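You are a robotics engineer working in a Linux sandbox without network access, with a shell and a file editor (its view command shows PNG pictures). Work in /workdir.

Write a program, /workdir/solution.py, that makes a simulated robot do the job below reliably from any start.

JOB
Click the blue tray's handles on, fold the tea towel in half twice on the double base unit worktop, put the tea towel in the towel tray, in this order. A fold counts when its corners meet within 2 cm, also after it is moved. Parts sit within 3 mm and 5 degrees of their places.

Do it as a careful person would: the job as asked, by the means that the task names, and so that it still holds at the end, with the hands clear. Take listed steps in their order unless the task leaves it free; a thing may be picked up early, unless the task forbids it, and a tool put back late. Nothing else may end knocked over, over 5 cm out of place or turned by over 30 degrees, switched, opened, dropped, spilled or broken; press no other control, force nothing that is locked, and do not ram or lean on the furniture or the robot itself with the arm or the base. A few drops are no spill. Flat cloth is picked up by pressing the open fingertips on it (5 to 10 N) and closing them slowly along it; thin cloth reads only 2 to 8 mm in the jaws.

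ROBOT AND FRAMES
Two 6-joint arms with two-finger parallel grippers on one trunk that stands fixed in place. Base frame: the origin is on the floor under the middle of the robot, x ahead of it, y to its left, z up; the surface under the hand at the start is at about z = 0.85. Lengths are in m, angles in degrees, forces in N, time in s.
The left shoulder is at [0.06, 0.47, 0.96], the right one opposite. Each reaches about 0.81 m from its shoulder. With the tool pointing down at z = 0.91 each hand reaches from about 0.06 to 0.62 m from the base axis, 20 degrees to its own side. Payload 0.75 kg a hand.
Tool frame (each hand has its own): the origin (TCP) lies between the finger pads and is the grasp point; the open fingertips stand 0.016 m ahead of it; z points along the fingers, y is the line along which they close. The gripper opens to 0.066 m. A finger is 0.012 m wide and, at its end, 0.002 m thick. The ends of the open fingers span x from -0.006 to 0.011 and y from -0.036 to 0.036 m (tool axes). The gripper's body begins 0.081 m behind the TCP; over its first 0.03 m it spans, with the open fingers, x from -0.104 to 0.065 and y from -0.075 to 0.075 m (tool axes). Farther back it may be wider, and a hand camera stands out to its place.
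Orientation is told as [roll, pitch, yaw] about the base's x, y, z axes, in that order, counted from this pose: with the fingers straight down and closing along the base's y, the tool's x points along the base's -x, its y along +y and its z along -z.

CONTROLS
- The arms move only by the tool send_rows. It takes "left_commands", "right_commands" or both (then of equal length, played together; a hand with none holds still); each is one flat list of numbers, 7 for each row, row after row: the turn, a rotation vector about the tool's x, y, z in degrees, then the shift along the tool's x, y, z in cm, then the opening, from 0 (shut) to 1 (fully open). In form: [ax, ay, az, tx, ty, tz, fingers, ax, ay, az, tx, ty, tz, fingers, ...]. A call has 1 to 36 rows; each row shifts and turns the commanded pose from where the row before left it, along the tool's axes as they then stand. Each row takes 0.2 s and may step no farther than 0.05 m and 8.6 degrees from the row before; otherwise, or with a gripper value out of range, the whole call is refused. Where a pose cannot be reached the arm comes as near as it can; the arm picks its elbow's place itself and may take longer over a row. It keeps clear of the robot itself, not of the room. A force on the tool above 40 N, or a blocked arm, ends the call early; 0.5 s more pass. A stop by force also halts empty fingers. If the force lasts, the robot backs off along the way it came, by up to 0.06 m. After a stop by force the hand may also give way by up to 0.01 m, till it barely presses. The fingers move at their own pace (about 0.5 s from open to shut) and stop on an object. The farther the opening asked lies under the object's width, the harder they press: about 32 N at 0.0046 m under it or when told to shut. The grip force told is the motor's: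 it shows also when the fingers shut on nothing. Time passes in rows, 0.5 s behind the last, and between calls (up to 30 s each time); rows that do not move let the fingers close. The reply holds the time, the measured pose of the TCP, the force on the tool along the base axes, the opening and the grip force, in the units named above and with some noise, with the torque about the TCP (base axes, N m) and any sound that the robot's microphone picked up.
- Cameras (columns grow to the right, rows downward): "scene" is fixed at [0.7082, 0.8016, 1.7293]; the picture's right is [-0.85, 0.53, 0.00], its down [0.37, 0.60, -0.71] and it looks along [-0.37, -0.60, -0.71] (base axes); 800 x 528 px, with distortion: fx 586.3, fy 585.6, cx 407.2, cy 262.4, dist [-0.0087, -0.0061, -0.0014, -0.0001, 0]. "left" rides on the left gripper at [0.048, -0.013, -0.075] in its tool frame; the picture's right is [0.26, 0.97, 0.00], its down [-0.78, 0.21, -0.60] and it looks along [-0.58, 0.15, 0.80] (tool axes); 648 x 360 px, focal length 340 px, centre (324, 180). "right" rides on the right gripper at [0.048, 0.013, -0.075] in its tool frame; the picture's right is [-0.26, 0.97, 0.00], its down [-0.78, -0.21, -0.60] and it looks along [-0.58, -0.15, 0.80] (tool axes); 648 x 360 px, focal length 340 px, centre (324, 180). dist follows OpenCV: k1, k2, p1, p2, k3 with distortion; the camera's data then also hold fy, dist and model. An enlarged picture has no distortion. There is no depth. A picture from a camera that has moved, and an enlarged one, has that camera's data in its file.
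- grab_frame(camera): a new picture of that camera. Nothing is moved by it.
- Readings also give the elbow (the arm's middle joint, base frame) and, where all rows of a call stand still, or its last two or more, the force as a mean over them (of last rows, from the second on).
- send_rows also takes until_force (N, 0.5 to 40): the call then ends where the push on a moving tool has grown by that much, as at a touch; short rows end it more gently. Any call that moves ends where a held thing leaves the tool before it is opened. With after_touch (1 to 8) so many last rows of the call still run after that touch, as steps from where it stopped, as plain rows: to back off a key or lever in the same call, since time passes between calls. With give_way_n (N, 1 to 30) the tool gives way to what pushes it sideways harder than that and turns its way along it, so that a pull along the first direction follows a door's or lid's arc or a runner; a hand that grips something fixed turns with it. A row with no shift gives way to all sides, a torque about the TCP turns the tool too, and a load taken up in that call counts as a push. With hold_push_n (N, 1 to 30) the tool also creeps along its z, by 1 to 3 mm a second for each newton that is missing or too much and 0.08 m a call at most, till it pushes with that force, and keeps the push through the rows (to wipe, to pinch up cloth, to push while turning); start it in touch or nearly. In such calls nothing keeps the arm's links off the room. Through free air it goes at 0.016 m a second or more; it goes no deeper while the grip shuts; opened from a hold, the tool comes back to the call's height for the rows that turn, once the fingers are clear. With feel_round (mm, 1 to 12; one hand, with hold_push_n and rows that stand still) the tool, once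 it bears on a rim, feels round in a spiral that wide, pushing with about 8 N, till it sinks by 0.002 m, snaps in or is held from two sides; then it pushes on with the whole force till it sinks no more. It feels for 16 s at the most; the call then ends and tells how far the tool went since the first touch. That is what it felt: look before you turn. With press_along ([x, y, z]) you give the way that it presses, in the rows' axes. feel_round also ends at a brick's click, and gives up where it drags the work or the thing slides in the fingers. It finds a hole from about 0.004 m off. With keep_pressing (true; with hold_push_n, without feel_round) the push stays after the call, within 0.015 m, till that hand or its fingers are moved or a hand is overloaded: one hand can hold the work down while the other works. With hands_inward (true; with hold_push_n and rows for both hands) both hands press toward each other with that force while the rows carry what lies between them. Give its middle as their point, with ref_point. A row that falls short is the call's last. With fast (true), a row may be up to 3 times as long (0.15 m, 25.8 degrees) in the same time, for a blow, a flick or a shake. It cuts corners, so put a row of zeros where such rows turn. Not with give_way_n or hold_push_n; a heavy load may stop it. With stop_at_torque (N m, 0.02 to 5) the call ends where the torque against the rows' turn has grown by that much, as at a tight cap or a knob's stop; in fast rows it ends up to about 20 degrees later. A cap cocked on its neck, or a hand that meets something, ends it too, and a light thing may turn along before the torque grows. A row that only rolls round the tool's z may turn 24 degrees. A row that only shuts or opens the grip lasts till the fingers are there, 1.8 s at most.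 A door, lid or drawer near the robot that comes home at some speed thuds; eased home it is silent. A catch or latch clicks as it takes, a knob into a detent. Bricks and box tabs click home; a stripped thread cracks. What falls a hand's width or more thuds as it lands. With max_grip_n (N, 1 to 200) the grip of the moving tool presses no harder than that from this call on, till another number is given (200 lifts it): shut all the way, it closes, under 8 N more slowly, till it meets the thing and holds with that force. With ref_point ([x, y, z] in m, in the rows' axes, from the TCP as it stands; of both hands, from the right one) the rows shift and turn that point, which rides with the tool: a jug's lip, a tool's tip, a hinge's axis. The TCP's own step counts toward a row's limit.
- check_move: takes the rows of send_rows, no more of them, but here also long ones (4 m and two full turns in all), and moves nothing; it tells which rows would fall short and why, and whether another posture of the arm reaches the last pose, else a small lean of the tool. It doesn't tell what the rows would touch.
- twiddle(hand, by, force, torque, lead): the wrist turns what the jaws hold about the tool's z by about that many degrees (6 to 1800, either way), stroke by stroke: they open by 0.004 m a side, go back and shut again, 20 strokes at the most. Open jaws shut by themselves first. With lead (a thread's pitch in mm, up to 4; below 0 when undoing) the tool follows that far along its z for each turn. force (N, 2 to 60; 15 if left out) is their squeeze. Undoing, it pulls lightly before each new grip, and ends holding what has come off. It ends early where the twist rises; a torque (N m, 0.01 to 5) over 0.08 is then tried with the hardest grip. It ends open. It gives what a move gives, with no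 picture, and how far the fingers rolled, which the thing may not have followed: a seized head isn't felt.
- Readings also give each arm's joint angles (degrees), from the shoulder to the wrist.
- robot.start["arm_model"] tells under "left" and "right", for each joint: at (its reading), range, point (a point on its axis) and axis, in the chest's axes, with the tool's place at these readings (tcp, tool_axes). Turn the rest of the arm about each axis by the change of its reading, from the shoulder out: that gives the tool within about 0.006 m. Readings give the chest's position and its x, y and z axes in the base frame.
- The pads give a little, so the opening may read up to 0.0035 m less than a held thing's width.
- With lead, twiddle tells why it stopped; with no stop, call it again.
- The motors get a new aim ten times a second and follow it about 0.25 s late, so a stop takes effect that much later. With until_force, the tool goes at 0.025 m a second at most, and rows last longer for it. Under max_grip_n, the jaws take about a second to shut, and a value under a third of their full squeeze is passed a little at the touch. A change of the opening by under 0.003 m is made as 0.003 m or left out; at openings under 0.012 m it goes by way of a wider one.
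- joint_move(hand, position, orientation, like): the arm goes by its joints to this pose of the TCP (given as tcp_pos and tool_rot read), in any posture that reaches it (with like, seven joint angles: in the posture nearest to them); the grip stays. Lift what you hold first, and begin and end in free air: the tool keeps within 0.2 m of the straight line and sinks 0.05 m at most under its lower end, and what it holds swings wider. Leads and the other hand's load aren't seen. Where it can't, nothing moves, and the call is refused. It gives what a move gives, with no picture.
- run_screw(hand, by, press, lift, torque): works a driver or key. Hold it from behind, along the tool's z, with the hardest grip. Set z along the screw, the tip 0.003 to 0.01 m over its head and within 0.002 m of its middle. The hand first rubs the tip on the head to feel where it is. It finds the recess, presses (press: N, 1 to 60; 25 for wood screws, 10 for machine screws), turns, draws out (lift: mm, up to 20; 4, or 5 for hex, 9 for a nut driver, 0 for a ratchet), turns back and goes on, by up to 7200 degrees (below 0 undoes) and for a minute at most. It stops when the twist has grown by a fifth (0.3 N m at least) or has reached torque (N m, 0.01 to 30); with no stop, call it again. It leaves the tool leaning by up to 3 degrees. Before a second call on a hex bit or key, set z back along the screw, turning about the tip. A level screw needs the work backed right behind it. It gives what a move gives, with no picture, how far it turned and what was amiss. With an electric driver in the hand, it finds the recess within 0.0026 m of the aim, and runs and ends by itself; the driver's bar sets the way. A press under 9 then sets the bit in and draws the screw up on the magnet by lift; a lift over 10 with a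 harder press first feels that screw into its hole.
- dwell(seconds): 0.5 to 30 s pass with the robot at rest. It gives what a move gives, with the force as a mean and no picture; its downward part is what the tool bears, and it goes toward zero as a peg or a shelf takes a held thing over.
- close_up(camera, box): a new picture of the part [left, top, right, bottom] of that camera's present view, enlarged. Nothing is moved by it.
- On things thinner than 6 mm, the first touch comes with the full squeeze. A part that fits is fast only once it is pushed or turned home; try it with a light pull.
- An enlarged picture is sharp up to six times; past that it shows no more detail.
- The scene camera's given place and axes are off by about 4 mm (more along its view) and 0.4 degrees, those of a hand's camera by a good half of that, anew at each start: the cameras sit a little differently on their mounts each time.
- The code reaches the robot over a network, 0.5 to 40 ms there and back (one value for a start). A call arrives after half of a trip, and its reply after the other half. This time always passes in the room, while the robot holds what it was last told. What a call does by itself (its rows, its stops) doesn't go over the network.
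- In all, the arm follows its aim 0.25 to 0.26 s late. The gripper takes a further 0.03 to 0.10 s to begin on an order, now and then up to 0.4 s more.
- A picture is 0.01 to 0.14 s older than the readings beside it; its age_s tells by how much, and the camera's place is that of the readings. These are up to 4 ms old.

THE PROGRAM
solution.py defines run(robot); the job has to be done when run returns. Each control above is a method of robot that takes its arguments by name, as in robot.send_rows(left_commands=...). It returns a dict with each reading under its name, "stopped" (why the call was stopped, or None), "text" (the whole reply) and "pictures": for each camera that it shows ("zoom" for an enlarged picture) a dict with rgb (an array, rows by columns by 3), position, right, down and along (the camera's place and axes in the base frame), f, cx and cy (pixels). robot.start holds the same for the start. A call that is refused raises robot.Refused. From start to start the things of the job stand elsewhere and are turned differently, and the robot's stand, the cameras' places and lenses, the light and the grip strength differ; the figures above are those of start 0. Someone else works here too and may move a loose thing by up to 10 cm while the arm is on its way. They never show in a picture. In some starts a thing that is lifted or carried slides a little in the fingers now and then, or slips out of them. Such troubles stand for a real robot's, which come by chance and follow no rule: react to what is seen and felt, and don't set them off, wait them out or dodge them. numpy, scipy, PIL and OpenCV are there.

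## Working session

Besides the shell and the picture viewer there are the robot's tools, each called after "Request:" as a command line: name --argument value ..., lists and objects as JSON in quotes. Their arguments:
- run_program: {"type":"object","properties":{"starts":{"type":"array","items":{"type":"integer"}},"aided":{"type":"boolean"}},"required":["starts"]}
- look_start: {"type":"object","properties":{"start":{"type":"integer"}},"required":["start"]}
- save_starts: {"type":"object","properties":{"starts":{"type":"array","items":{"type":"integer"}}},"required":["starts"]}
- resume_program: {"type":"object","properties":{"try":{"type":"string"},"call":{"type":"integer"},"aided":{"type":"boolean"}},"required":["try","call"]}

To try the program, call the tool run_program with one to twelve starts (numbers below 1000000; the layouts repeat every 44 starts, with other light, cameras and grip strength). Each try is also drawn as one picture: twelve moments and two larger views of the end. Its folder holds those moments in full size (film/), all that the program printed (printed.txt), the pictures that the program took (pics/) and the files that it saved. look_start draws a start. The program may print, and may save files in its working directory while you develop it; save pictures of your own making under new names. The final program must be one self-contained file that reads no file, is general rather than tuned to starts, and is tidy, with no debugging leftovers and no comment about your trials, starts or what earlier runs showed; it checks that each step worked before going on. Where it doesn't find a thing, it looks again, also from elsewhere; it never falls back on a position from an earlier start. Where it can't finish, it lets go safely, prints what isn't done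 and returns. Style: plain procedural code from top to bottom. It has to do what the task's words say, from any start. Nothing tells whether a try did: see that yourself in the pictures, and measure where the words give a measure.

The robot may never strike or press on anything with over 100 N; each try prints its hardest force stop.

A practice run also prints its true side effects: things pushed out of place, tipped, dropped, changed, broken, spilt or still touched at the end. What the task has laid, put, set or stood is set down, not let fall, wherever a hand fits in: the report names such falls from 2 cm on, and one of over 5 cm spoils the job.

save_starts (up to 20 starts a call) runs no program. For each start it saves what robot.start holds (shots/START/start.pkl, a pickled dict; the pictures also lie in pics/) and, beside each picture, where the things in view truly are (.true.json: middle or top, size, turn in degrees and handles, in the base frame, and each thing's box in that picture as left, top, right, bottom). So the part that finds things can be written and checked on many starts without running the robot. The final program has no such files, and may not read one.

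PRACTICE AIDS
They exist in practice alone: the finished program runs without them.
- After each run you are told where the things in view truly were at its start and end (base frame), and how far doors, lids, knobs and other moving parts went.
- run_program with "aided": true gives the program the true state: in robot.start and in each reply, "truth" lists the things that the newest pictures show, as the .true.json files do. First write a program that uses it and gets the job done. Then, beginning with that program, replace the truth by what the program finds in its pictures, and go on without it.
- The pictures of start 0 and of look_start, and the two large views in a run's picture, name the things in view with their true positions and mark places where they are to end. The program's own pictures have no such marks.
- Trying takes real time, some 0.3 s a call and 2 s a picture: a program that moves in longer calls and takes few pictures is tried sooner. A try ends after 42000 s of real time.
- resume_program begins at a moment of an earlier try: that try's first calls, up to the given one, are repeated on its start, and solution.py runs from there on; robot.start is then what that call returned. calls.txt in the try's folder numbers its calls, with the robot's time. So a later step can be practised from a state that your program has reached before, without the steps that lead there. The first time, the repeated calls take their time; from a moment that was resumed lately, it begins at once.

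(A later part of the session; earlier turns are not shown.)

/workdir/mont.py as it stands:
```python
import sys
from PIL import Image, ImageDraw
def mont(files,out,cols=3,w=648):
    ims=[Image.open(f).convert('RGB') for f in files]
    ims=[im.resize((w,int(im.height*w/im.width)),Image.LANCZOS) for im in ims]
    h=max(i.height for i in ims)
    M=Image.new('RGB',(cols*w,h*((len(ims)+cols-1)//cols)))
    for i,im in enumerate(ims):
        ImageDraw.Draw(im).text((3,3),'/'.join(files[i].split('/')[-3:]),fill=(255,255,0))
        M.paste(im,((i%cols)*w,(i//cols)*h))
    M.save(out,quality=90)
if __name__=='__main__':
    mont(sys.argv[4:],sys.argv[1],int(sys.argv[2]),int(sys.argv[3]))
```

Request:
run_program --starts '[0,51,102,135,205,239,290,341]' --aided true

```text
start 0: the program ran to its end; ended at 148 s after 93 calls; force stops 0; side effects: none; picture: runs/020_start0/film.png
truly, at the start (base frame, m): towel tray middle [0.385, -0.274, 0.876], turned -87.0 degrees; tray handle middle [0.372, -0.219, 0.877], turned -91.0 degrees; tray handle middle [0.377, -0.309, 0.877], turned -83.0 degrees; tea towel middle [0.467, 0.098, 0.851], its own corners [[0.305, 0.292, 0.855], [0.31, -0.071, 0.854], [0.611, -0.084, 0.852], [0.606, 0.28, 0.851]], 100% lying open; double base unit worktop top [0.598, 0.235, 0.85], turned -90.0 degrees; cloth tray top [0.385, -0.274, 0.854], turned -87.0 degrees; kettle switch middle [0.6, -0.319, 0.888], turned to 0.0 degrees (shut 0.0, open 14.0); mug middle [0.59, -0.49, 0.897], turned -120.0 degrees; kettle lid middle [0.709, -0.303, 1.065], turned to -0.0 degrees (shut 0.0, open 82.0); electric kettle middle [0.699, -0.33, 0.964], turned -110.0 degrees; kettle base middle [0.71, -0.3, 0.861], turned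 -110.0 degrees; tumbler middle [0.62, -0.65, 0.896], turned -90.0 degrees
truly, at the end (base frame, m): towel tray middle [0.385, -0.274, 0.876], turned -87.0 degrees; tray handle middle [0.372, -0.219, 0.877], turned -91.0 degrees; tray handle middle [0.377, -0.309, 0.877], turned -83.0 degrees; tea towel middle [0.467, 0.039, 0.855], its own corners [[0.572, -0.015, 0.853], [0.542, -0.049, 0.853], [0.538, -0.066, 0.854], [0.564, 0.001, 0.851]], 31% lying open; double base unit worktop top [0.598, 0.235, 0.85], turned -90.0 degrees; cloth tray top [0.385, -0.274, 0.854], turned -87.0 degrees; steel mixing bowl middle [0.43, 0.44, 0.912], turned -90.0 degrees; mug middle [0.59, -0.49, 0.897], turned -120.0 degrees
truly, parts that move: kettle switch turns from 0 (shut) to 14 (open) degrees: 0 at the start, 0 to 0 on the way, 0 at the end; kettle lid turns from 0 (shut) to 82 (open) degrees: -0 at the start, -0 to -0 on the way, -0 at the end; food waste caddy lid turns from 0 (shut) to 108 (open) degrees: -0 at the start, -0 to -0 on the way, -0 at the end; right double base unit door turns from 0 (shut) to 108 (open) degrees: 0 at the start, 0 to 0 on the way, 0 at the end; food waste caddy handle turns from -94 (shut) to 94 (open) degrees: -94 at the start, -94 to -94 on the way, -94 at the end; left double base unit door turns from 0 (shut) to 108 (open) degrees: 0 at the start, 0 to 0 on the way, 0 at the end; top drawer slides from 0 (shut) to 565 (open) mm: 0 at the start, 0 to 0 on the way, 0 at the end

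start 51: the program ran to its end; ended at 140 s after 92 calls; force stops 0; side effects: none; picture: runs/020_start51/film.png
truly, at the start (base frame, m): towel tray middle [0.45, -0.37, 0.876], turned -90.0 degrees; tray handle middle [0.44, -0.315, 0.877], turned -94.0 degrees; tray handle middle [0.44, -0.405, 0.877], turned -86.0 degrees; tea towel middle [0.487, 0.007, 0.851], its own corners [[0.314, 0.191, 0.855], [0.341, -0.171, 0.854], [0.641, -0.166, 0.852], [0.615, 0.197, 0.851]], 100% lying open; double base unit worktop top [0.648, 0.135, 0.85], turned -90.0 degrees; cloth tray top [0.45, -0.37, 0.854], turned -90.0 degrees; steel mixing bowl middle [0.48, 0.34, 0.912], turned -90.0 degrees
truly, at the end (base frame, m): towel tray middle [0.45, -0.37, 0.876], turned -90.0 degrees; tray handle middle [0.44, -0.315, 0.877], turned -94.0 degrees; tray handle middle [0.44, -0.405, 0.877], turned -86.0 degrees; tea towel middle [0.444, -0.054, 0.855], its own corners [[0.527, -0.153, 0.853], [0.517, -0.121, 0.856], [0.516, -0.139, 0.859], [0.523, -0.142, 0.851]], 29% lying open; double base unit worktop top [0.648, 0.135, 0.85], turned -90.0 degrees; cloth tray top [0.45, -0.37, 0.854], turned -90.0 degrees; steel mixing bowl middle [0.48, 0.34, 0.912], turned -90.0 degrees
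truly, parts that move: kettle switch turns from 0 (shut) to 14 (open) degrees: 0 at the start, 0 to 0 on the way, 0 at the end; food waste caddy lid turns from 0 (shut) to 108 (open) degrees: -0 at the start, -0 to -0 on the way, -0 at the end; right double base unit door turns from 0 (shut) to 108 (open) degrees: 0 at the start, 0 to 0 on the way, 0 at the end; kettle lid turns from 0 (shut) to 82 (open) degrees: -0 at the start, -0 to -0 on the way, -0 at the end; food waste caddy handle turns from -94 (shut) to 94 (open) degrees: -94 at the start, -94 to -94 on the way, -94 at the end; left double base unit door turns from 0 (shut) to 108 (open) degrees: 0 at the start, 0 to 0 on the way, 0 at the end

start 102: the program ran to its end; ended at 149 s after 91 calls; force stops 0; side effects: none; picture: runs/020_start102/film.png
truly, at the start (base frame, m): towel tray middle [0.42, -0.204, 0.876], turned 93.0 degrees; tray handle middle [0.432, -0.259, 0.877], turned 89.0 degrees; tray handle middle [0.428, -0.169, 0.877], turned 97.0 degrees; tea towel middle [0.45, 0.138, 0.851], its own corners [[0.278, 0.323, 0.855], [0.303, -0.04, 0.854], [0.603, -0.036, 0.852], [0.579, 0.327, 0.851]], 100% lying open; double base unit worktop top [0.598, 0.285, 0.85], turned -90.0 degrees; cloth tray top [0.42, -0.204, 0.854], turned 93.0 degrees; kettle switch middle [0.6, -0.269, 0.888], turned to 0.0 degrees (shut 0.0, open 14.0); mug middle [0.59, -0.44, 0.897], turned -120.0 degrees; kettle lid middle [0.709, -0.254, 1.065], turned to -0.0 degrees (shut 0.0, open 82.0); electric kettle middle [0.699, -0.28, 0.964], turned -110.0 degrees; kettle base middle [0.71, -0.25, 0.861], turned -110.0 degrees; tumbler middle [0.62, -0.6, 0.896], turned -90.0 degrees
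truly, at the end (base frame, m): towel tray middle [0.42, -0.204, 0.876], turned 93.0 degrees; tray handle middle [0.432, -0.259, 0.877], turned 89.0 degrees; tray handle middle [0.428, -0.169, 0.877], turned 97.0 degrees; tea towel middle [0.501, 0.034, 0.855], its own corners [[0.561, -0.077, 0.851], [0.574, -0.043, 0.857], [0.572, -0.054, 0.861], [0.561, -0.058, 0.851]], 29% lying open; double base unit worktop top [0.598, 0.285, 0.85], turned -90.0 degrees; cloth tray top [0.42, -0.204, 0.854], turned 93.0 degrees; steel mixing bowl middle [0.43, 0.49, 0.912], turned -90.0 degrees; mug middle [0.59, -0.44, 0.897], turned -120.0 degrees
truly, parts that move: kettle switch turns from 0 (shut) to 14 (open) degrees: 0 at the start, 0 to 0 on the way, 0 at the end; kettle lid turns from 0 (shut) to 82 (open) degrees: -0 at the start, -0 to -0 on the way, -0 at the end; food waste caddy lid turns from 0 (shut) to 108 (open) degrees: -0 at the start, -0 to -0 on the way, -0 at the end; food waste caddy handle turns from -94 (shut) to 94 (open) degrees: -94 at the start, -94 to -94 on the way, -94 at the end; right double base unit door turns from 0 (shut) to 108 (open) degrees: 0 at the start, 0 to 0 on the way, 0 at the end; left double base unit door turns from 0 (shut) to 108 (open) degrees: 0 at the start, 0 to 0 on the way, 0 at the end; top drawer slides from 0 (shut) to 565 (open) mm: 0 at the start, 0 to 0 on the way, 0 at the end

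start 135: the program ran to its end; ended at 139 s after 91 calls; force stops 0; side effects: none; picture: runs/020_start135/film.png
truly, at the start (base frame, m): towel tray middle [0.404, -0.266, 0.876], turned -91.0 degrees; tray handle middle [0.395, -0.211, 0.877], turned -95.0 degrees; tray handle middle [0.393, -0.301, 0.877], turned -87.0 degrees; tea towel middle [0.469, 0.101, 0.851], its own corners [[0.287, 0.276, 0.855], [0.333, -0.085, 0.854], [0.632, -0.064, 0.852], [0.587, 0.297, 0.851]], 100% lying open; double base unit worktop top [0.598, 0.235, 0.85], turned -90.0 degrees; cloth tray top [0.404, -0.266, 0.854], turned -91.0 degrees; kettle switch middle [0.6, -0.319, 0.888], turned to 0.0 degrees (shut 0.0, open 14.0); mug middle [0.59, -0.49, 0.897], turned -120.0 degrees; kettle lid middle [0.709, -0.304, 1.065], turned to -0.0 degrees (shut 0.0, open 82.0); electric kettle middle [0.699, -0.33, 0.964], turned -110.0 degrees; kettle base middle [0.71, -0.3, 0.861], turned -110.0 degrees; top drawer middle [0.528, -0.425, 0.726], slid to 0.0 (shut 0.0, open 0.565); tumbler middle [0.62, -0.65, 0.896], turned -90.0 degrees
truly, at the end (base frame, m): towel tray middle [0.404, -0.266, 0.876], turned -91.0 degrees; tray handle middle [0.395, -0.211, 0.877], turned -95.0 degrees; tray handle middle [0.393, -0.301, 0.877], turned -87.0 degrees; tea towel middle [0.486, 0.006, 0.855], its own corners [[0.564, -0.086, 0.851], [0.563, -0.075, 0.857], [0.562, -0.085, 0.859], [0.561, -0.068, 0.851]], 28% lying open; double base unit worktop top [0.598, 0.235, 0.85], turned -90.0 degrees; cloth tray top [0.404, -0.266, 0.854], turned -91.0 degrees; steel mixing bowl middle [0.43, 0.44, 0.912], turned -90.0 degrees; mug middle [0.59, -0.49,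 0.897], turned -120.0 degrees
truly, parts that move: kettle switch turns from 0 (shut) to 14 (open) degrees: 0 at the start, 0 to 0 on the way, 0 at the end; kettle lid turns from 0 (shut) to 82 (open) degrees: -0 at the start, -0 to -0 on the way, -0 at the end; top drawer slides from 0 (shut) to 565 (open) mm: 0 at the start, 0 to 0 on the way, 0 at the end; food waste caddy lid turns from 0 (shut) to 108 (open) degrees: -0 at the start, -0 to -0 on the way, -0 at the end; right double base unit door turns from 0 (shut) to 108 (open) degrees: 0 at the start, 0 to 0 on the way, 0 at the end; food waste caddy handle turns from -94 (shut) to 94 (open) degrees: -94 at the start, -94 to -94 on the way, -94 at the end; left double base unit door turns from 0 (shut) to 108 (open) degrees: 0 at the start, 0 to 0 on the way, 0 at the end

start 205: the program ran to its end; ended at 134 s after 90 calls; force stops 0; side effects: none; picture: runs/020_start205/film.png
truly, at the start (base frame, m): towel tray middle [0.378, -0.387, 0.876], turned -92.0 degrees; tray handle middle [0.37, -0.332, 0.877], turned -96.0 degrees; tray handle middle [0.367, -0.422, 0.877], turned -88.0 degrees; tea towel middle [0.443, 0.002, 0.851], its own corners [[0.273, 0.189, 0.855], [0.294, -0.174, 0.854], [0.595, -0.173, 0.852], [0.574, 0.19, 0.851]], 100% lying open; double base unit worktop top [0.598, 0.135, 0.85], turned -90.0 degrees; cloth tray top [0.378, -0.387, 0.854], turned -92.0 degrees; steel mixing bowl middle [0.43, 0.34, 0.912], turned -90.0 degrees; food waste caddy lid middle [0.729, 0.33, 1.045], turned to -0.0 degrees (shut 0.0, open 108.0); food waste caddy middle [0.73, 0.33, 0.944], turned -90.0 degrees; kettle switch middle [0.6, -0.419, 0.888], turned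 to 0.0 degrees (shut 0.0, open 14.0); kettle lid middle [0.709, -0.403, 1.065], turned to -0.0 degrees (shut 0.0, open 82.0); mug middle [0.59, -0.59, 0.897], turned -120.0 degrees; electric kettle middle [0.699, -0.43, 0.964], turned -110.0 degrees
truly, at the end (base frame, m): towel tray middle [0.378, -0.387, 0.876], turned -92.0 degrees; tray handle middle [0.37, -0.332, 0.877], turned -96.0 degrees; tray handle middle [0.367, -0.422, 0.877], turned -88.0 degrees; tea towel middle [0.47, -0.028, 0.855], its own corners [[0.559, -0.12, 0.858], [0.543, -0.088, 0.855], [0.553, -0.105, 0.861], [0.541, -0.128, 0.851]], 31% lying open; double base unit worktop top [0.598, 0.135, 0.85], turned -90.0 degrees; cloth tray top [0.378, -0.387, 0.854], turned -92.0 degrees; steel mixing bowl middle [0.43, 0.34, 0.912], turned -90.0 degrees; mug middle [0.59, -0.59, 0.897], turned -120.0 degrees
truly, parts that move: food waste caddy lid turns from 0 (shut) to 108 (open) degrees: -0 at the start, -0 to -0 on the way, -0 at the end; kettle switch turns from 0 (shut) to 14 (open) degrees: 0 at the start, 0 to 0 on the way, 0 at the end; kettle lid turns from 0 (shut) to 82 (open) degrees: -0 at the start, -0 to -0 on the way, -0 at the end; right double base unit door turns from 0 (shut) to 108 (open) degrees: 0 at the start, 0 to 0 on the way, 0 at the end; food waste caddy handle turns from -94 (shut) to 94 (open) degrees: -94 at the start, -94 to -94 on the way, -94 at the end; left double base unit door turns from 0 (shut) to 108 (open) degrees: 0 at the start, 0 to 0 on the way, 0 at the end

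start 239: the program ran to its end; ended at 142 s after 92 calls; force stops 0; side effects: none; picture: runs/020_start239/film.png
truly, at the start (base frame, m): towel tray middle [0.451, -0.293, 0.876], turned -89.0 degrees; tray handle middle [0.44, -0.238, 0.877], turned -93.0 degrees; tray handle middle [0.442, -0.328, 0.877], turned -85.0 degrees; tea towel middle [0.523, 0.084, 0.851], its own corners [[0.352, 0.269, 0.855], [0.376, -0.093, 0.854], [0.676, -0.09, 0.852], [0.653, 0.273, 0.851]], 100% lying open; double base unit worktop top [0.648, 0.235, 0.85], turned -90.0 degrees; cloth tray top [0.451, -0.293, 0.854], turned -89.0 degrees
truly, at the end (base frame, m): towel tray middle [0.451, -0.293, 0.876], turned -89.0 degrees; tray handle middle [0.44, -0.238, 0.877], turned -93.0 degrees; tray handle middle [0.442, -0.328, 0.877], turned -85.0 degrees; tea towel middle [0.488, -0.02, 0.855], its own corners [[0.57, -0.122, 0.852], [0.572, -0.082, 0.858], [0.571, -0.096, 0.86], [0.569, -0.1, 0.851]], 29% lying open; double base unit worktop top [0.648, 0.235, 0.85], turned -90.0 degrees; cloth tray top [0.451, -0.293, 0.854], turned -89.0 degrees; steel mixing bowl middle [0.48, 0.44, 0.912], turned -90.0 degrees
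truly, parts that move: kettle switch turns from 0 (shut) to 14 (open) degrees: 0 at the start, 0 to 0 on the way, 0 at the end; food waste caddy lid turns from 0 (shut) to 108 (open) degrees: -0 at the start, -0 to -0 on the way, -0 at the end; right double base unit door turns from 0 (shut) to 108 (open) degrees: 0 at the start, 0 to 0 on the way, 0 at the end; kettle lid turns from 0 (shut) to 82 (open) degrees: -0 at the start, -0 to -0 on the way, -0 at the end; food waste caddy handle turns from -94 (shut) to 94 (open) degrees: -94 at the start, -94 to -94 on the way, -94 at the end; left double base unit door turns from 0 (shut) to 108 (open) degrees: 0 at the start, 0 to 0 on the way, 0 at the end; top drawer slides from 0 (shut) to 565 (open) mm: 0 at the start, 0 to 0 on the way, 0 at the end

start 290: the program ran to its end; ended at 143 s after 91 calls; force stops 0; side effects: none; picture: runs/020_start290/film.png
truly, at the start (base frame, m): towel tray middle [0.402, -0.327, 0.876], turned -88.0 degrees; tray handle middle [0.391, -0.272, 0.877], turned -92.0 degrees; tray handle middle [0.393, -0.362, 0.877], turned -84.0 degrees; tea towel middle [0.425, 0.027, 0.851], its own corners [[0.249, 0.208, 0.855], [0.281, -0.154, 0.854], [0.582, -0.143, 0.852], [0.55, 0.219, 0.851]], 100% lying open; double base unit worktop top [0.598, 0.185, 0.85], turned -90.0 degrees; cloth tray top [0.402, -0.327, 0.854], turned -88.0 degrees; steel mixing bowl middle [0.43, 0.39, 0.912], turned -90.0 degrees; food waste caddy lid middle [0.729, 0.38, 1.045], turned to -0.0 degrees (shut 0.0, open 108.0); food waste caddy middle [0.73, 0.38, 0.944], turned -90.0 degrees; food waste caddy handle middle [0.824, 0.38, 1.003], turned to -94.0 degrees (shut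 -94.0, open 94.0); kettle switch middle [0.6, -0.369, 0.888], turned to 0.0 degrees (shut 0.0, open 14.0)
truly, at the end (base frame, m): towel tray middle [0.402, -0.327, 0.876], turned -88.0 degrees; tray handle middle [0.391, -0.272, 0.877], turned -92.0 degrees; tray handle middle [0.393, -0.362, 0.877], turned -84.0 degrees; tea towel middle [0.477, -0.025, 0.855], its own corners [[0.561, -0.127, 0.851], [0.546, -0.085, 0.856], [0.551, -0.103, 0.863], [0.551, -0.125, 0.851]], 31% lying open; double base unit worktop top [0.598, 0.185, 0.85], turned -90.0 degrees; cloth tray top [0.402, -0.327, 0.854], turned -88.0 degrees; steel mixing bowl middle [0.43, 0.39, 0.912], turned -90.0 degrees; mug middle [0.59, -0.54, 0.897], turned -120.0 degrees
truly, parts that move: food waste caddy lid turns from 0 (shut) to 108 (open) degrees: -0 at the start, -0 to -0 on the way, -0 at the end; food waste caddy handle turns from -94 (shut) to 94 (open) degrees: -94 at the start, -94 to -94 on the way, -94 at the end; kettle switch turns from 0 (shut) to 14 (open) degrees: 0 at the start, 0 to 0 on the way, 0 at the end; kettle lid turns from 0 (shut) to 82 (open) degrees: -0 at the start, -0 to -0 on the way, -0 at the end; right double base unit door turns from 0 (shut) to 108 (open) degrees: 0 at the start, 0 to 0 on the way, 0 at the end; left double base unit door turns from 0 (shut) to 108 (open) degrees: 0 at the start, 0 to 0 on the way, 0 at the end

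start 341: the program ran to its end; ended at 143 s after 91 calls; force stops 0; side effects: none; picture: runs/020_start341/film.png
truly, at the start (base frame, m): towel tray middle [0.447, -0.378, 0.876], turned -93.0 degrees; tray handle middle [0.44, -0.322, 0.877], turned -97.0 degrees; tray handle middle [0.435, -0.412, 0.877], turned -89.0 degrees; tea towel middle [0.566, -0.008, 0.851], its own corners [[0.39, 0.173, 0.855], [0.422, -0.189, 0.854], [0.723, -0.178, 0.852], [0.691, 0.184, 0.851]], 100% lying open; double base unit worktop top [0.648, 0.135, 0.85], turned -90.0 degrees; cloth tray top [0.447, -0.378, 0.854], turned -93.0 degrees; steel mixing bowl middle [0.48, 0.34, 0.912], turned -90.0 degrees; kettle switch middle [0.65, -0.419, 0.888], turned to 0.0 degrees (shut 0.0, open 14.0); food waste caddy lid middle [0.779, 0.33, 1.045], turned to -0.0 degrees (shut 0.0, open 108.0); food waste caddy middle [0.78, 0.33, 0.944], turned -90.0 degrees; mug middle [0.64, -0.59, 0.897], turned -120.0 degrees
truly, at the end (base frame, m): towel tray middle [0.447, -0.378, 0.876], turned -93.0 degrees; tray handle middle [0.44, -0.322, 0.877], turned -97.0 degrees; tray handle middle [0.435, -0.412, 0.877], turned -89.0 degrees; tea towel middle [0.465, -0.035, 0.855], its own corners [[0.553, -0.139, 0.853], [0.541, -0.088, 0.855], [0.543, -0.102, 0.857], [0.559, -0.115, 0.851]], 30% lying open; double base unit worktop top [0.648, 0.135, 0.85], turned -90.0 degrees; cloth tray top [0.447, -0.378, 0.854], turned -93.0 degrees; steel mixing bowl middle [0.48, 0.34, 0.912], turned -90.0 degrees
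truly, parts that move: kettle switch turns from 0 (shut) to 14 (open) degrees: 0 at the start, 0 to 0 on the way, 0 at the end; food waste caddy lid turns from 0 (shut) to 108 (open) degrees: -0 at the start, -0 to -0 on the way, -0 at the end; kettle lid turns from 0 (shut) to 82 (open) degrees: -0 at the start, -0 to -0 on the way, -0 at the end; food waste caddy handle turns from -94 (shut) to 94 (open) degrees: -94 at the start, -94 to -94 on the way, -94 at the end; left double base unit door turns from 0 (shut) to 108 (open) degrees: 0 at the start, 0 to 0 on the way, 0 at the end; right double base unit door turns from 0 (shut) to 108 (open) degrees: 0 at the start, 0 to 0 on the way, 0 at the end
```

```bash
cd /workdir; for s in 0 51 102 135 205 239 290 341; do echo "== $s"; grep -E "TAB1|RES|DRAWN|STOP|land2|TURNED" runs/020_start$s/log.txt | cut -d' ' -f2- | cut -c1-170; done
```

```text
== 0
TAB1 left expected [-6, 16] true (x y z tool) [17, 1, -3]
TAB1 right expected [-27, -12] true (x y z tool) [5, 0, -20]
RES1 left miss [17, 5, 4] landing [42, -4] at open [40, 0, -16] hand [1, -2, 8] low moved [-1, 2] [41, -1]
RES1 right miss [-14, 7, 1] landing [39, -2] at open [58, -19, -30] hand [-3, 1, 7] low moved [-1, 2] [35, 0]
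TURNED 0.76 0.91 off [[12, -11, 0], [7, -11, 0]] true over [7, 13] z [3, 1] pairs [7, -16, 1] [6, 14, 2]
TURNED 0.77 0.92 off [[3, 1, 0], [2, 1, 0]] true over [16, 21] z [2, -3] pairs [6, -17, 2] [5, 15, 5]
   STOP stopped in row 8 (left hand): the held thing left the tool; the commanded pose is now the measured one
DRAWN [-59, 0, 0] [[20, 45], [18, 43]]
LOOK land2 left 0.8 moved [15, 2, 0] vs truth [-5, -47, 1]
LOOK land2 right 0.57 moved [22, 1, 2] vs truth [2, -49, 3]
RES2 max 72 [[18, 17, 0], [-12, -17, 0], [-16, -34, 1], [10, 33, -2]] miss [-28, -50, 1]
RES2 landing [-19, -26] at open [[12, -4, -18], [9, -3, -19]] hand [0, 0, -5] low moved [[23, 48], [21, 46]] [[4, -3], [4, -2]]
== 51
TAB1 left expected [-28, 14] true (x y z tool) [17, 1, -16]
TAB1 right expected [-25, -12] true (x y z tool) [5, 0, -21]
RES1 left miss [10, 3, 2] landing [24, -7] at open [50, -4, -25] hand [1, -1, 11] low moved [-1, 0] [24, -6]
RES1 right miss [-12, 11, 2] landing [-2, -3] at open [17, -17, -28] hand [-1, 2, 10] low moved [2, 0] [-6, -5]
TURNED 0.81 0.89 off [[12, -9, 0], [4, -9, 0]] true over [7, 16] z [4, 0] pairs [5, -10, 2] [9, 14, 4]
TURNED 0.81 0.89 off [[-4, 5, 0], [0, 5, 0]] true over [23, 31] z [-1, -9] pairs [4, -10, 2] [8, 14, 8]
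   STOP stopped in row 8 (left hand): the held thing left the tool; the commanded pose is now the measured one
DRAWN [-113, 0, 0] [[-4, -41], [-3, -41]]
LOOK land2 left 1.0 moved [-10, 0, 0] vs truth [2, 33, 1]
LOOK land2 right 0.88 moved [-12, -25, -1] vs truth [0, 8, 0]
RES2 max 34 [[6, -14, -2], [-4, 18, 1], [-5, 0, 4], [2, -3, -4]] miss [-9, 18, 5]
RES2 landing [-2, -7] at open [[26, -17, -33], [31, -19, -41]] hand [0, 1, 1] low moved [[-7, -36], [-7, -35]] [[4, -2], [4, -2]]
== 102
TAB1 left expected [-10, 16] true (x y z tool) [20, 1, -5]
TAB1 right expected [-24, -12] true (x y z tool) [4, 1, -22]
RES1 left miss [17, 5, 0] landing [-3, 5] at open [-1, 4, -19] hand [1, -2, 5] low moved [-3, 2] [-6, 1]
RES1 right miss [-12, 4, 1] landing [37, -2] at open [58, -8, -27] hand [0, 1, 8] low moved [0, 2] [35, 4]
TURNED 0.73 0.94 off [[14, -12, 0], [3, -13, 0]] true over [6, 10] z [3, 1] pairs [8, -19, 0] [4, 12, 2]
TURNED 0.71 0.95 off [[0, 2, 0], [1, 2, 0]] true over [19, 24] z [1, -5] pairs [6, -19, 0] [5, 11, 6]
   STOP stopped in row 8 (left hand): the held thing left the tool; the commanded pose is now the measured one
DRAWN [-47, 0, 0] [[-9, -36], [-5, -36]]
   STOP left hand out of reach, approached as far as the arm can: row 8 (row 8: the arm can't take that pose from this posture; short by 0.005 m and 5.0 degrees)
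LOOK land2 left 0.9 moved [-8, -21, 1] vs truth [0, 10, 4]
LOOK land2 right 0.81 moved [12, -2, 0] vs truth [20, 29, 3]
RES2 max 37 [[-6, -19, -4], [7, 15, 2], [5, 4, 6], [-6, 0, -4]] miss [12, 19, 8]
RES2 landing [11, -26] at open [[27, -13, -18], [27, -12, -15]] hand [0, 4, -7] low moved [[-7, -31], [-4, -31]] [[13, -16], [16, -16]]
== 135
TAB1 left expected [-13, 15] true (x y z tool) [17, 1, -8]
TAB1 right expected [-25, -12] true (x y z tool) [9, 2, -20]
RES1 left miss [16, 5, 0] landing [4, 0] at open [9, 2, -20] hand [1, 0, 9] low moved [2, -1] [-1, 0]
RES1 right miss [-13, 6, 1] landing [4, -2] at open [24, -14, -30] hand [-1, 0, 9] low moved [-1, 0] [2, 0]
TURNED 0.77 0.92 off [[11, -10, 0], [3, -10, 0]] true over [5, 10] z [3, 2] pairs [8, -16, 0] [5, 14, 1]
TURNED 0.78 0.93 off [[1, 0, 0], [0, 0, 0]] true over [16, 20] z [1, -3] pairs [7, -17, 0] [4, 15, 4]
   STOP left hand out of reach, approached as far as the arm can: row 2 (row 2: the arm would meet the robot's body; short by 0.01 m and 0.0 degrees)
   STOP left hand out of reach, approached as far as the arm can: row 1 (row 1: the arm would meet the robot's body; short by 0.008 m and 1.0 degrees)
DRAWN [-40, 0, 0] [[-1, -13], [3, -13]]
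LOOK land2 left 0.76 moved [11, -3, 0] vs truth [14, 10, 3]
LOOK land2 right 0.96 moved [0, -11, -1] vs truth [3, 2, 2]
RES2 max 19 [[1, -7, -4], [0, 4, 2], [0, -7, 4], [-1, 10, -4]] miss [0, -3, 7]
RES2 landing [3, -6] at open [[15, -6, -21], [15, -6, -23]] hand [0, 0, -3] low moved [[-5, -13], [-1, -12]] [[2, -3], [2, -3]]
== 205
TAB1 left expected [-27, 11] true (x y z tool) [18, 0, -3]
TAB1 right expected [-28, -13] true (x y z tool) [6, 0, -16]
RES1 left miss [-11, 15, 10] landing [26, 4] at open [50, -4, -3] hand [-1, -1, 8] low moved [3, 0] [39, -10]
RES1 right miss [-12, 18, 3] landing [-8, 7] at open [14, -4, -17] hand [0, 0, 3] low moved [-1, 0] [-5, -8]
TURNED 0.66 0.83 off [[12, -8, 0], [5, -8, 0]] true over [7, 23] z [4, -3] pairs [13, 12, 10] [16, 14, 7]
TURNED 0.73 0.83 off [[0, 3, 0], [2, 3, 0]] true over [19, 32] z [3, -11] pairs [14, 11, 10] [13, 12, 14]
DRAWN [-53, 0, 0] [[3, -2], [4, -1]]
LOOK land2 left 0.92 moved [-5, -1, 0] vs truth [-6, -10, -6]
LOOK land2 right 0.95 moved [4, 5, 0] vs truth [2, -4, -6]
RES2 max 40 [[10, -10, 2], [-6, 22, -1], [4, 5, 5], [-8, -18, -5]] miss [-2, 27, 3]
RES2 landing [1, -1] at open [[23, -10, -25], [33, -14, -35]] hand [-1, 1, -7] low moved [[7, 0], [8, 1]] [[6, -8], [1, -6]]
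== 239
TAB1 left expected [-8, 17] true (x y z tool) [21, -1, -5]
TAB1 right expected [-27, -10] true (x y z tool) [3, 0, -25]
RES1 left miss [20, 1, 1] landing [35, -1] at open [39, 2, -26] hand [1, 0, 16] low moved [1, 0] [23, -2]
RES1 right miss [-10, 6, 1] landing [24, 0] at open [46, -15, -28] hand [-1, 0, 7] low moved [0, 1] [23, -3]
TURNED 0.88 0.93 off [[14, -8, 0], [9, -9, 0]] true over [7, 11] z [4, 1] pairs [5, -21, 1] [4, 12, 3]
TURNED 0.87 0.93 off [[1, 1, 0], [1, 1, 0]] true over [20, 24] z [2, -5] pairs [3, -21, 1] [4, 11, 7]
   STOP stopped in row 8 (left hand): the held thing left the tool; the commanded pose is now the measured one
DRAWN [-104, 0, 0] [[-2, -29], [1, -29]]
LOOK land2 left 0.9 moved [7, -9, 1] vs truth [13, 19, 3]
LOOK land2 right 0.58 moved [-8, -1, 1] vs truth [-2, 27, 3]
RES2 max 40 [[-1, -22, -3], [1, 18, 3], [0, 4, 5], [-2, 0, -4]] miss [2, 22, 8]
RES2 landing [19, -14] at open [[37, -11, -27], [39, -11, -30]] hand [0, 0, -2] low moved [[-3, -28], [0, -29]] [[27, -7], [26, -5]]
== 290
TAB1 left expected [-29, 12] true (x y z tool) [21, 4, -3]
TAB1 right expected [-32, -12] true (x y z tool) [1, -1, -23]
RES1 left miss [-1, 6, 8] landing [38, -6] at open [54, -9, -17] hand [-1, -1, 8] low moved [0, 1] [40, -10]
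RES1 right miss [-14, 15, 6] landing [-13, 3] at open [11, -13, -24] hand [0, 2, 5] low moved [-1, 0] [-6, -5]
TURNED 0.63 0.83 off [[10, -8, 0], [7, -8, 0]] true over [7, 19] z [4, -3] pairs [6, 1, 7] [12, 15, 7]
TURNED 0.63 0.82 off [[2, -1, 0], [2, -1, 0]] true over [15, 27] z [4, -7] pairs [7, 1, 7] [12, 15, 11]
   STOP stopped in row 8 (left hand): the held thing left the tool; the commanded pose is now the measured one
DRAWN [-53, 0, 0] [[2, -10], [3, -9]]
LOOK land2 left 0.75 moved [6, 6, 0] vs truth [-1, 3, -1]
LOOK land2 right 0.88 moved [10, -1, 0] vs truth [3, -5, -1]
RES2 max 45 [[9, -17, -4], [-6, 25, 1], [-1, 7, 8], [-1, -15, -4]] miss [-7, 32, 8]
RES2 landing [1, 0] at open [[21, -10, -21], [27, -8, -25]] hand [-1, 3, -3] low moved [[4, -9], [4, -8]] [[11, -11], [8, -9]]
== 341
TAB1 left expected [-29, 15] true (x y z tool) [18, 7, -1]
TAB1 right expected [-25, -10] true (x y z tool) [16, -2, -12]
RES1 left miss [25, -7, 1] landing [21, -8] at open [46, -2, -37] hand [3, -2, 18] low moved [-1, 0] [0, -1]
RES1 right miss [-13, 7, 1] landing [-6, 1] at open [10, -4, -19] hand [1, 0, 10] low moved [2, 1] [-1, -2]
TURNED 0.8 0.9 off [[18, -16, 0], [6, -17, 0]] true over [-2, 4] z [3, 2] pairs [-3, -26, 1] [6, 14, 1]
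TURNED 0.82 0.89 off [[4, 1, 0], [4, 1, 0]] true over [12, 19] z [3, -2] pairs [-5, -25, 1] [7, 13, 5]
DRAWN [-98, 0, 0] [[-4, -30], [-1, -31]]
LOOK land2 left 1.0 moved [18, -22, 2] vs truth [23, 7, 4]
LOOK land2 right 0.97 moved [-7, -10, 0] vs truth [-2, 19, 2]
RES2 max 52 [[4, -28, -1], [-8, 23, 1], [-6, 9, 3], [10, -4, -3]] miss [-14, 32, 4]
RES2 landing [2, 9] at open [[18, -4, -24], [21, -6, -29]] hand [-2, 0, 0] low moved [[-5, -29], [-2, -30]] [[8, -3], [6, -3]]
```

```bash
cd /workdir && for s in 0 135; do echo "== $s"; grep -vE "   cal " runs/020_start$s/log.txt | cut -c1-200; done
```

```text
== 0
0.0 P {'h': 0.004, 'wipe': 0.006, 'short': 0.003, 'pull': 0, 'across': 93, 'over2': 0.016, 'lean': 12, 'head': {'left': -20, 'right': 115}, 'spin': 0.25, 'spots': {'left': array([-0.06 ,  0.085]), 'ri
2.4 offset [2, 1, 0] 0.9968102073365231
19.3 calibrated True
37.9    pressed l err [3, -3, 5] F [0, 2, 12] w 0.0000 r err [0, 3, 7] F [0, 0, 12] w 0.0000 
39.7    short [-1, -1, 0] [-9, 3, 0]
40.5    short [-1, -1, 0] [-2, 1, 0]
46.5 SLID 0.99 [17, 16] true [17, 17] z [3, 4]
51.0 LOOK take1 left 1.0 vs scene [0, -1, 0] vs truth [0, -1, -1]
51.0 LOOK take1 right 1.0 vs scene [0, 0, 0] vs truth [1, 1, -2]
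52.8    under l err [-2, -2, 1] F [-1, 3, 1] w 0.0659 r err [-1, 1, -1] F [-2, -4, 1] w 0.0659 
54.2    lifted l err [-8, -1, -9] F [-8, 0, -10] w 0.0661 r err [-8, 0, -11] F [-3, 1, -8] w 0.0661 
57.0    narrow l err [-8, 0, -4] F [-17, 1, -7] w 0.0160 r err [9, -3, 9] F [1, -2, 1] w 0.0124 
59.4    shut l err [-13, -1, -8] F [-21, 2, -2] w 0.0032 r err [9, -3, 9] F [0, 0, 1] w 0.0016 
59.4 TAB1 left expected [-6, 16] true (x y z tool) [17, 1, -3]
59.4 TAB1 right expected [-27, -12] true (x y z tool) [5, 0, -20]
64.1 LOOK land1 left 0.65 moved [2, 8, -1] vs truth [5, 4, 0]
64.1 LOOK land1 right 0.91 moved [-2, 3, 0] vs truth [-1, 1, 0]
67.0    down l err [1, -2, 3] F [-9, 3, 2] w 0.0016 r err [-3, 1, 3] F [-8, -6, 1] w 0.0016 
71.2    wiped l err [0, 1, -2] F [-9, 4, 1] w 0.0137 r err [2, -2, -2] F [-5, -3, 1] w 0.0137 
76.6 RES1 left miss [17, 5, 4] landing [42, -4] at open [40, 0, -16] hand [1, -2, 8] low moved [-1, 2] [41, -1]
76.6 RES1 right miss [-14, 7, 1] landing [39, -2] at open [58, -19, -30] hand [-3, 1, 7] low moved [-1, 2] [35, 0]
76.6 LOOK strip left 1.0 vs rigid [2, 0, 0] vs truth [2, 0, -1]
76.6 LOOK strip right 0.93 vs rigid [4, -1, 0] vs truth [4, -1, 1]
83.0    pressed l err [5, -2, 7] F [0, 1, 11] w 0.0000 r err [3, 1, 9] F [-6, -7, 7] w 0.0000 
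86.6    short [-4, -6, 0] [-11, 2, 0]
87.5    short [-1, 1, 0] [-3, -1, 0]
94.5 TURNED 0.76 0.91 off [[12, -11, 0], [7, -11, 0]] true over [7, 13] z [3, 1] pairs [7, -16, 1] [6, 14, 2]
100.8    pressed l err [2, -3, 10] F [-1, 1, 8] w 0.0000 r err [1, 4, 8] F [1, 2, 12] w 0.0000 
101.7    short [-4, -2, 0] [-9, 7, 0]
102.7    short [-2, -3, 0] [-2, 0, 0]
109.7 TURNED 0.77 0.92 off [[3, 1, 0], [2, 1, 0]] true over [16, 21] z [2, -3] pairs [6, -17, 2] [5, 15, 5]
109.7 LOOK far2 1.0 vs rigid [0, 6, 0] vs truth [3, -1, 1] under [6, 36, 3]
115.2 LOOK take2 left 0.85 vs scene [-5, -1, -1] vs truth [-6, -4, 1] under [-6, 37, 6]
115.2 LOOK take2 right 0.95 vs scene [-4, 2, -1] vs truth [-1, -1, 1] under [-1, 40, 6]
117.2    under l err [-2, 1, 0] F [-3, 3, 3] w 0.0659 r err [-2, 2, 1] F [-2, -4, 3] w 0.0655 
118.6    lifted l err [-10, -1, -10] F [-5, 1, -8] w 0.0661 r err [-9, -1, -8] F [-4, 1, -7] w 0.0661 
121.5    STOP stopped in row 8 (left hand): the held thing left the tool; the commanded pose is now the measured one
122.2    narrow l err [7, 3, 4] F [-1, 2, 2] w 0.0128 r err [-10, 1, -1] F [-9, -3, -5] w 0.0144 
124.0    shut l err [9, 3, 3] F [-2, 1, 0] w 0.0014 r err [13, -4, 4] F [1, 2, -3] w 0.0023 
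124.0 TAB2 expected [-31, -9, -11] [-37, 17, -11] true (tool) [[5, -1, -15], [17, 0, -25]]
125.4 DRAWN [-59, 0, 0] [[20, 45], [18, 43]]
131.2 LOOK land2 left 0.8 moved [15, 2, 0] vs truth [-5, -47, 1]
131.2 LOOK land2 right 0.57 moved [22, 1, 2] vs truth [2, -49, 3]
134.4    down l err [1, -1, 1] F [-9, 4, 0] w 0.0014 r err [0, 0, 0] F [-8, -6, 0] w 0.0023 
142.3    wiped l err [2, 2, 1] F [-10, 5, 1] w 0.0144 r err [0, -2, -2] F [-6, -3, 1] w 0.0142 
148.0 RES2 max 72 [[18, 17, 0], [-12, -17, 0], [-16, -34, 1], [10, 33, -2]] miss [-28, -50, 1]
148.0 RES2 landing [-19, -26] at open [[12, -4, -18], [9, -3, -19]] hand [0, 0, -5] low moved [[23, 48], [21, 46]] [[4, -3], [4, -2]]
== 135
0.0 P {'h': 0.01, 'wipe': 0.011, 'short': 0.003, 'pull': 0, 'across': 93, 'over2': 0.016, 'lean': 12, 'head': {'left': -20, 'right': 115}, 'spin': 0.25, 'spots': {'left': array([-0.06 ,  0.085]), 'rig
2.4 offset [-4, -11, 0] 0.9714714714714715
18.9 calibrated True
37.7    pressed l err [2, -2, 4] F [0, -1, 8] w 0.0000 r err [0, 5, 7] F [0, 2, 10] w 0.0000 
39.7    short [1, 0, 0] [-11, 5, 0]
40.4    short [1, 0, 0] [-1, 0, 0]
46.4 SLID 0.98 [21, 15] true [22, 16] z [-2, 4]
50.9 LOOK take1 left 1.0 vs scene [-3, 0, -1] vs truth [-2, 0, 3]
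50.9 LOOK take1 right 1.0 vs scene [1, 3, 0] vs truth [2, 1, -2]
52.7    under l err [0, -3, 0] F [-2, 4, 1] w 0.0659 r err [1, 0, -1] F [-1, -5, 1] w 0.0659 
54.0    lifted l err [-7, 0, -6] F [-7, -2, -10] w 0.0661 r err [-7, 1, -7] F [-2, 0, -7] w 0.0661 
56.8    narrow l err [-7, 0, -4] F [-15, 0, -6] w 0.0157 r err [8, -1, 7] F [0, 1, 1] w 0.0133 
58.9    shut l err [-12, 0, -7] F [-20, -4, -3] w 0.0029 r err [9, -2, 7] F [2, 1, 2] w 0.0016 
58.9 TAB1 left expected [-13, 15] true (x y z tool) [17, 1, -8]
58.9 TAB1 right expected [-25, -12] true (x y z tool) [9, 2, -20]
63.6 LOOK land1 left 0.0 moved [0, 0, 0] vs truth [1, -2, 1]
63.6 LOOK land1 right 0.94 moved [1, 3, 0] vs truth [1, 2, 0]
66.5    down l err [1, 0, -1] F [-7, 4, 0] w 0.0016 r err [-1, 0, -1] F [-8, -5, 1] w 0.0016 
70.0    wiped l err [0, 2, 0] F [-2, 0, 0] w 0.0137 r err [3, -1, 1] F [-4, -2, 1] w 0.0137 
75.4 RES1 left miss [16, 5, 0] landing [4, 0] at open [9, 2, -20] hand [1, 0, 9] low moved [2, -1] [-1, 0]
75.4 RES1 right miss [-13, 6, 1] landing [4, -2] at open [24, -14, -30] hand [-1, 0, 9] low moved [-1, 0] [2, 0]
75.4 LOOK strip left 1.0 vs rigid [-1, -2, 0] vs truth [0, -3, 3]
75.4 LOOK strip right 0.87 vs rigid [1, 1, 0] vs truth [0, 0, 1]
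81.8    pressed l err [1, -3, 6] F [-1, -1, 10] w 0.0000 r err [4, 2, 9] F [-1, -3, 10] w 0.0000 
85.1    short [-3, -2, 0] [-12, 0, 0]
85.8    short [-3, 0, 0] [-1, 0, 0]
92.6 TURNED 0.77 0.92 off [[11, -10, 0], [3, -10, 0]] true over [5, 10] z [3, 2] pairs [8, -16, 0] [5, 14, 1]
98.7    pressed l err [1, -2, 10] F [-3, 4, 7] w 0.0000 r err [4, 2, 8] F [1, 1, 13] w 0.0000 
99.6    short [-6, -4, 0] [-6, 4, 0]
100.5    short [-2, 0, 0] [0, 0, 0]
106.5 TURNED 0.78 0.93 off [[1, 0, 0], [0, 0, 0]] true over [16, 20] z [1, -3] pairs [7, -17, 0] [4, 15, 4]
106.5 LOOK far2 0.97 vs rigid [1, 13, 0] vs truth [-2, 0, 3] under [1, -3, 3]
112.1 LOOK take2 left 0.84 vs scene [-3, 0, 1] vs truth [-8, -3, 4] under [-9, 1, 8]
112.1 LOOK take2 right 0.96 vs scene [2, 2, 0] vs truth [3, 0, 3] under [2, 3, 7]
113.6    STOP left hand out of reach, approached as far as the arm can: row 2 (row 2: the arm would meet the robot's body; short by 0.01 m and 0.0 degrees)
113.6    under l err [0, 0, 0] F [0, -1, 3] w 0.0661 r err [0, 0, 0] F [-1, 1, 2] w 0.0661 left hand out of reach, approached as far as the arm can: row 2 (row 2: the arm would meet the robot's body; 
114.5    STOP left hand out of reach, approached as far as the arm can: row 1 (row 1: the arm would meet the robot's body; short by 0.008 m and 1.0 degrees)
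114.5    lifted l err [0, 0, 0] F [0, -1, 2] w 0.0661 r err [0, 0, 0] F [-1, 2, -2] w 0.0661 left hand out of reach, approached as far as the arm can: row 1 (row 1: the arm would meet the robot's body
117.2    narrow l err [-11, -1, -12] F [-4, 2, 2] w 0.0117 r err [0, 0, 9] F [0, 0, 2] w 0.0130 
119.2    shut l err [-13, -1, -11] F [-8, 6, 6] w 0.0067 r err [0, -1, 8] F [0, 0, 2] w 0.0023 
119.2 TAB2 expected [-15, -12, -14] [-20, -24, -14] true (tool) [[2, 1, -18], [8, 2, -25]]
120.6 DRAWN [-40, 0, 0] [[-1, -13], [3, -13]]
126.3 LOOK land2 left 0.76 moved [11, -3, 0] vs truth [14, 10, 3]
126.3 LOOK land2 right 0.96 moved [0, -11, -1] vs truth [3, 2, 2]
129.3    down l err [2, -2, 3] F [0, -2, 1] w 0.0018 r err [0, 0, 0] F [-10, -5, 1] w 0.0023 
132.9    wiped l err [-1, 2, -3] F [-2, 0, 1] w 0.0139 r err [1, 0, 0] F [-9, -5, 1] w 0.0144 
138.5 RES2 max 19 [[1, -7, -4], [0, 4, 2], [0, -7, 4], [-1, 10, -4]] miss [0, -3, 7]
138.5 RES2 landing [3, -6] at open [[15, -6, -21], [15, -6, -23]] hand [0, 0, -3] low moved [[-5, -13], [-1, -12]] [[2, -3], [2, -3]]
```

```bash
cd /workdir && ls runs/020_start0/ | tr '\n' ' '; cd runs/020_start0; python3 /workdir/mont.py /workdir/v/m.jpg 4 450 $(ls k*_z.png | sed -n '2,17p')
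```

```text
calls.txt f000_start.jpg f015_slid.jpg f016_take1.jpg f017_take1.jpg f020_land1.jpg f021_land1.jpg f025_strip.jpg f026_turned.jpg f027_turned.jpg f028_far2.jpg f029_take2.jpg f030_take2.jpg f034_land2.jpg f035_land2.jpg film film.png k000_start_z.png k001_cal_l.png k002_cal_r.png k003_cal_l.png k004_cal_r.png k005_cal_l.png k006_cal_r.png k007_cal_l.png k008_cal_r.png k009_cal_l.png k010_cal_r.png k011_cal_l.png k012_cal_r.png k013_cal_l.png k014_cal_r.png k015_slid_z.png k016_take1_l.png k017_take1_r.png k018_scooped_z.png k019_hover1_z.png k020_land1_l.png k021_land1_r.png k022_down_z.png k023_open_z.png k024_fold1_z.png k025_strip_z.png k026_turned_z.png k027_turned_z.png k028_far2_z.png k029_take2_l.png k030_take2_r.png k031_scooped2_z.png k032_drawn_z.png k033_hover2_z.png k034_land2_l.png k035_land2_r.png k036_down_z.png k037_open_z.png k038_fold2_z.png kept.pkl log.txt pics printed.txt solution.py 
```

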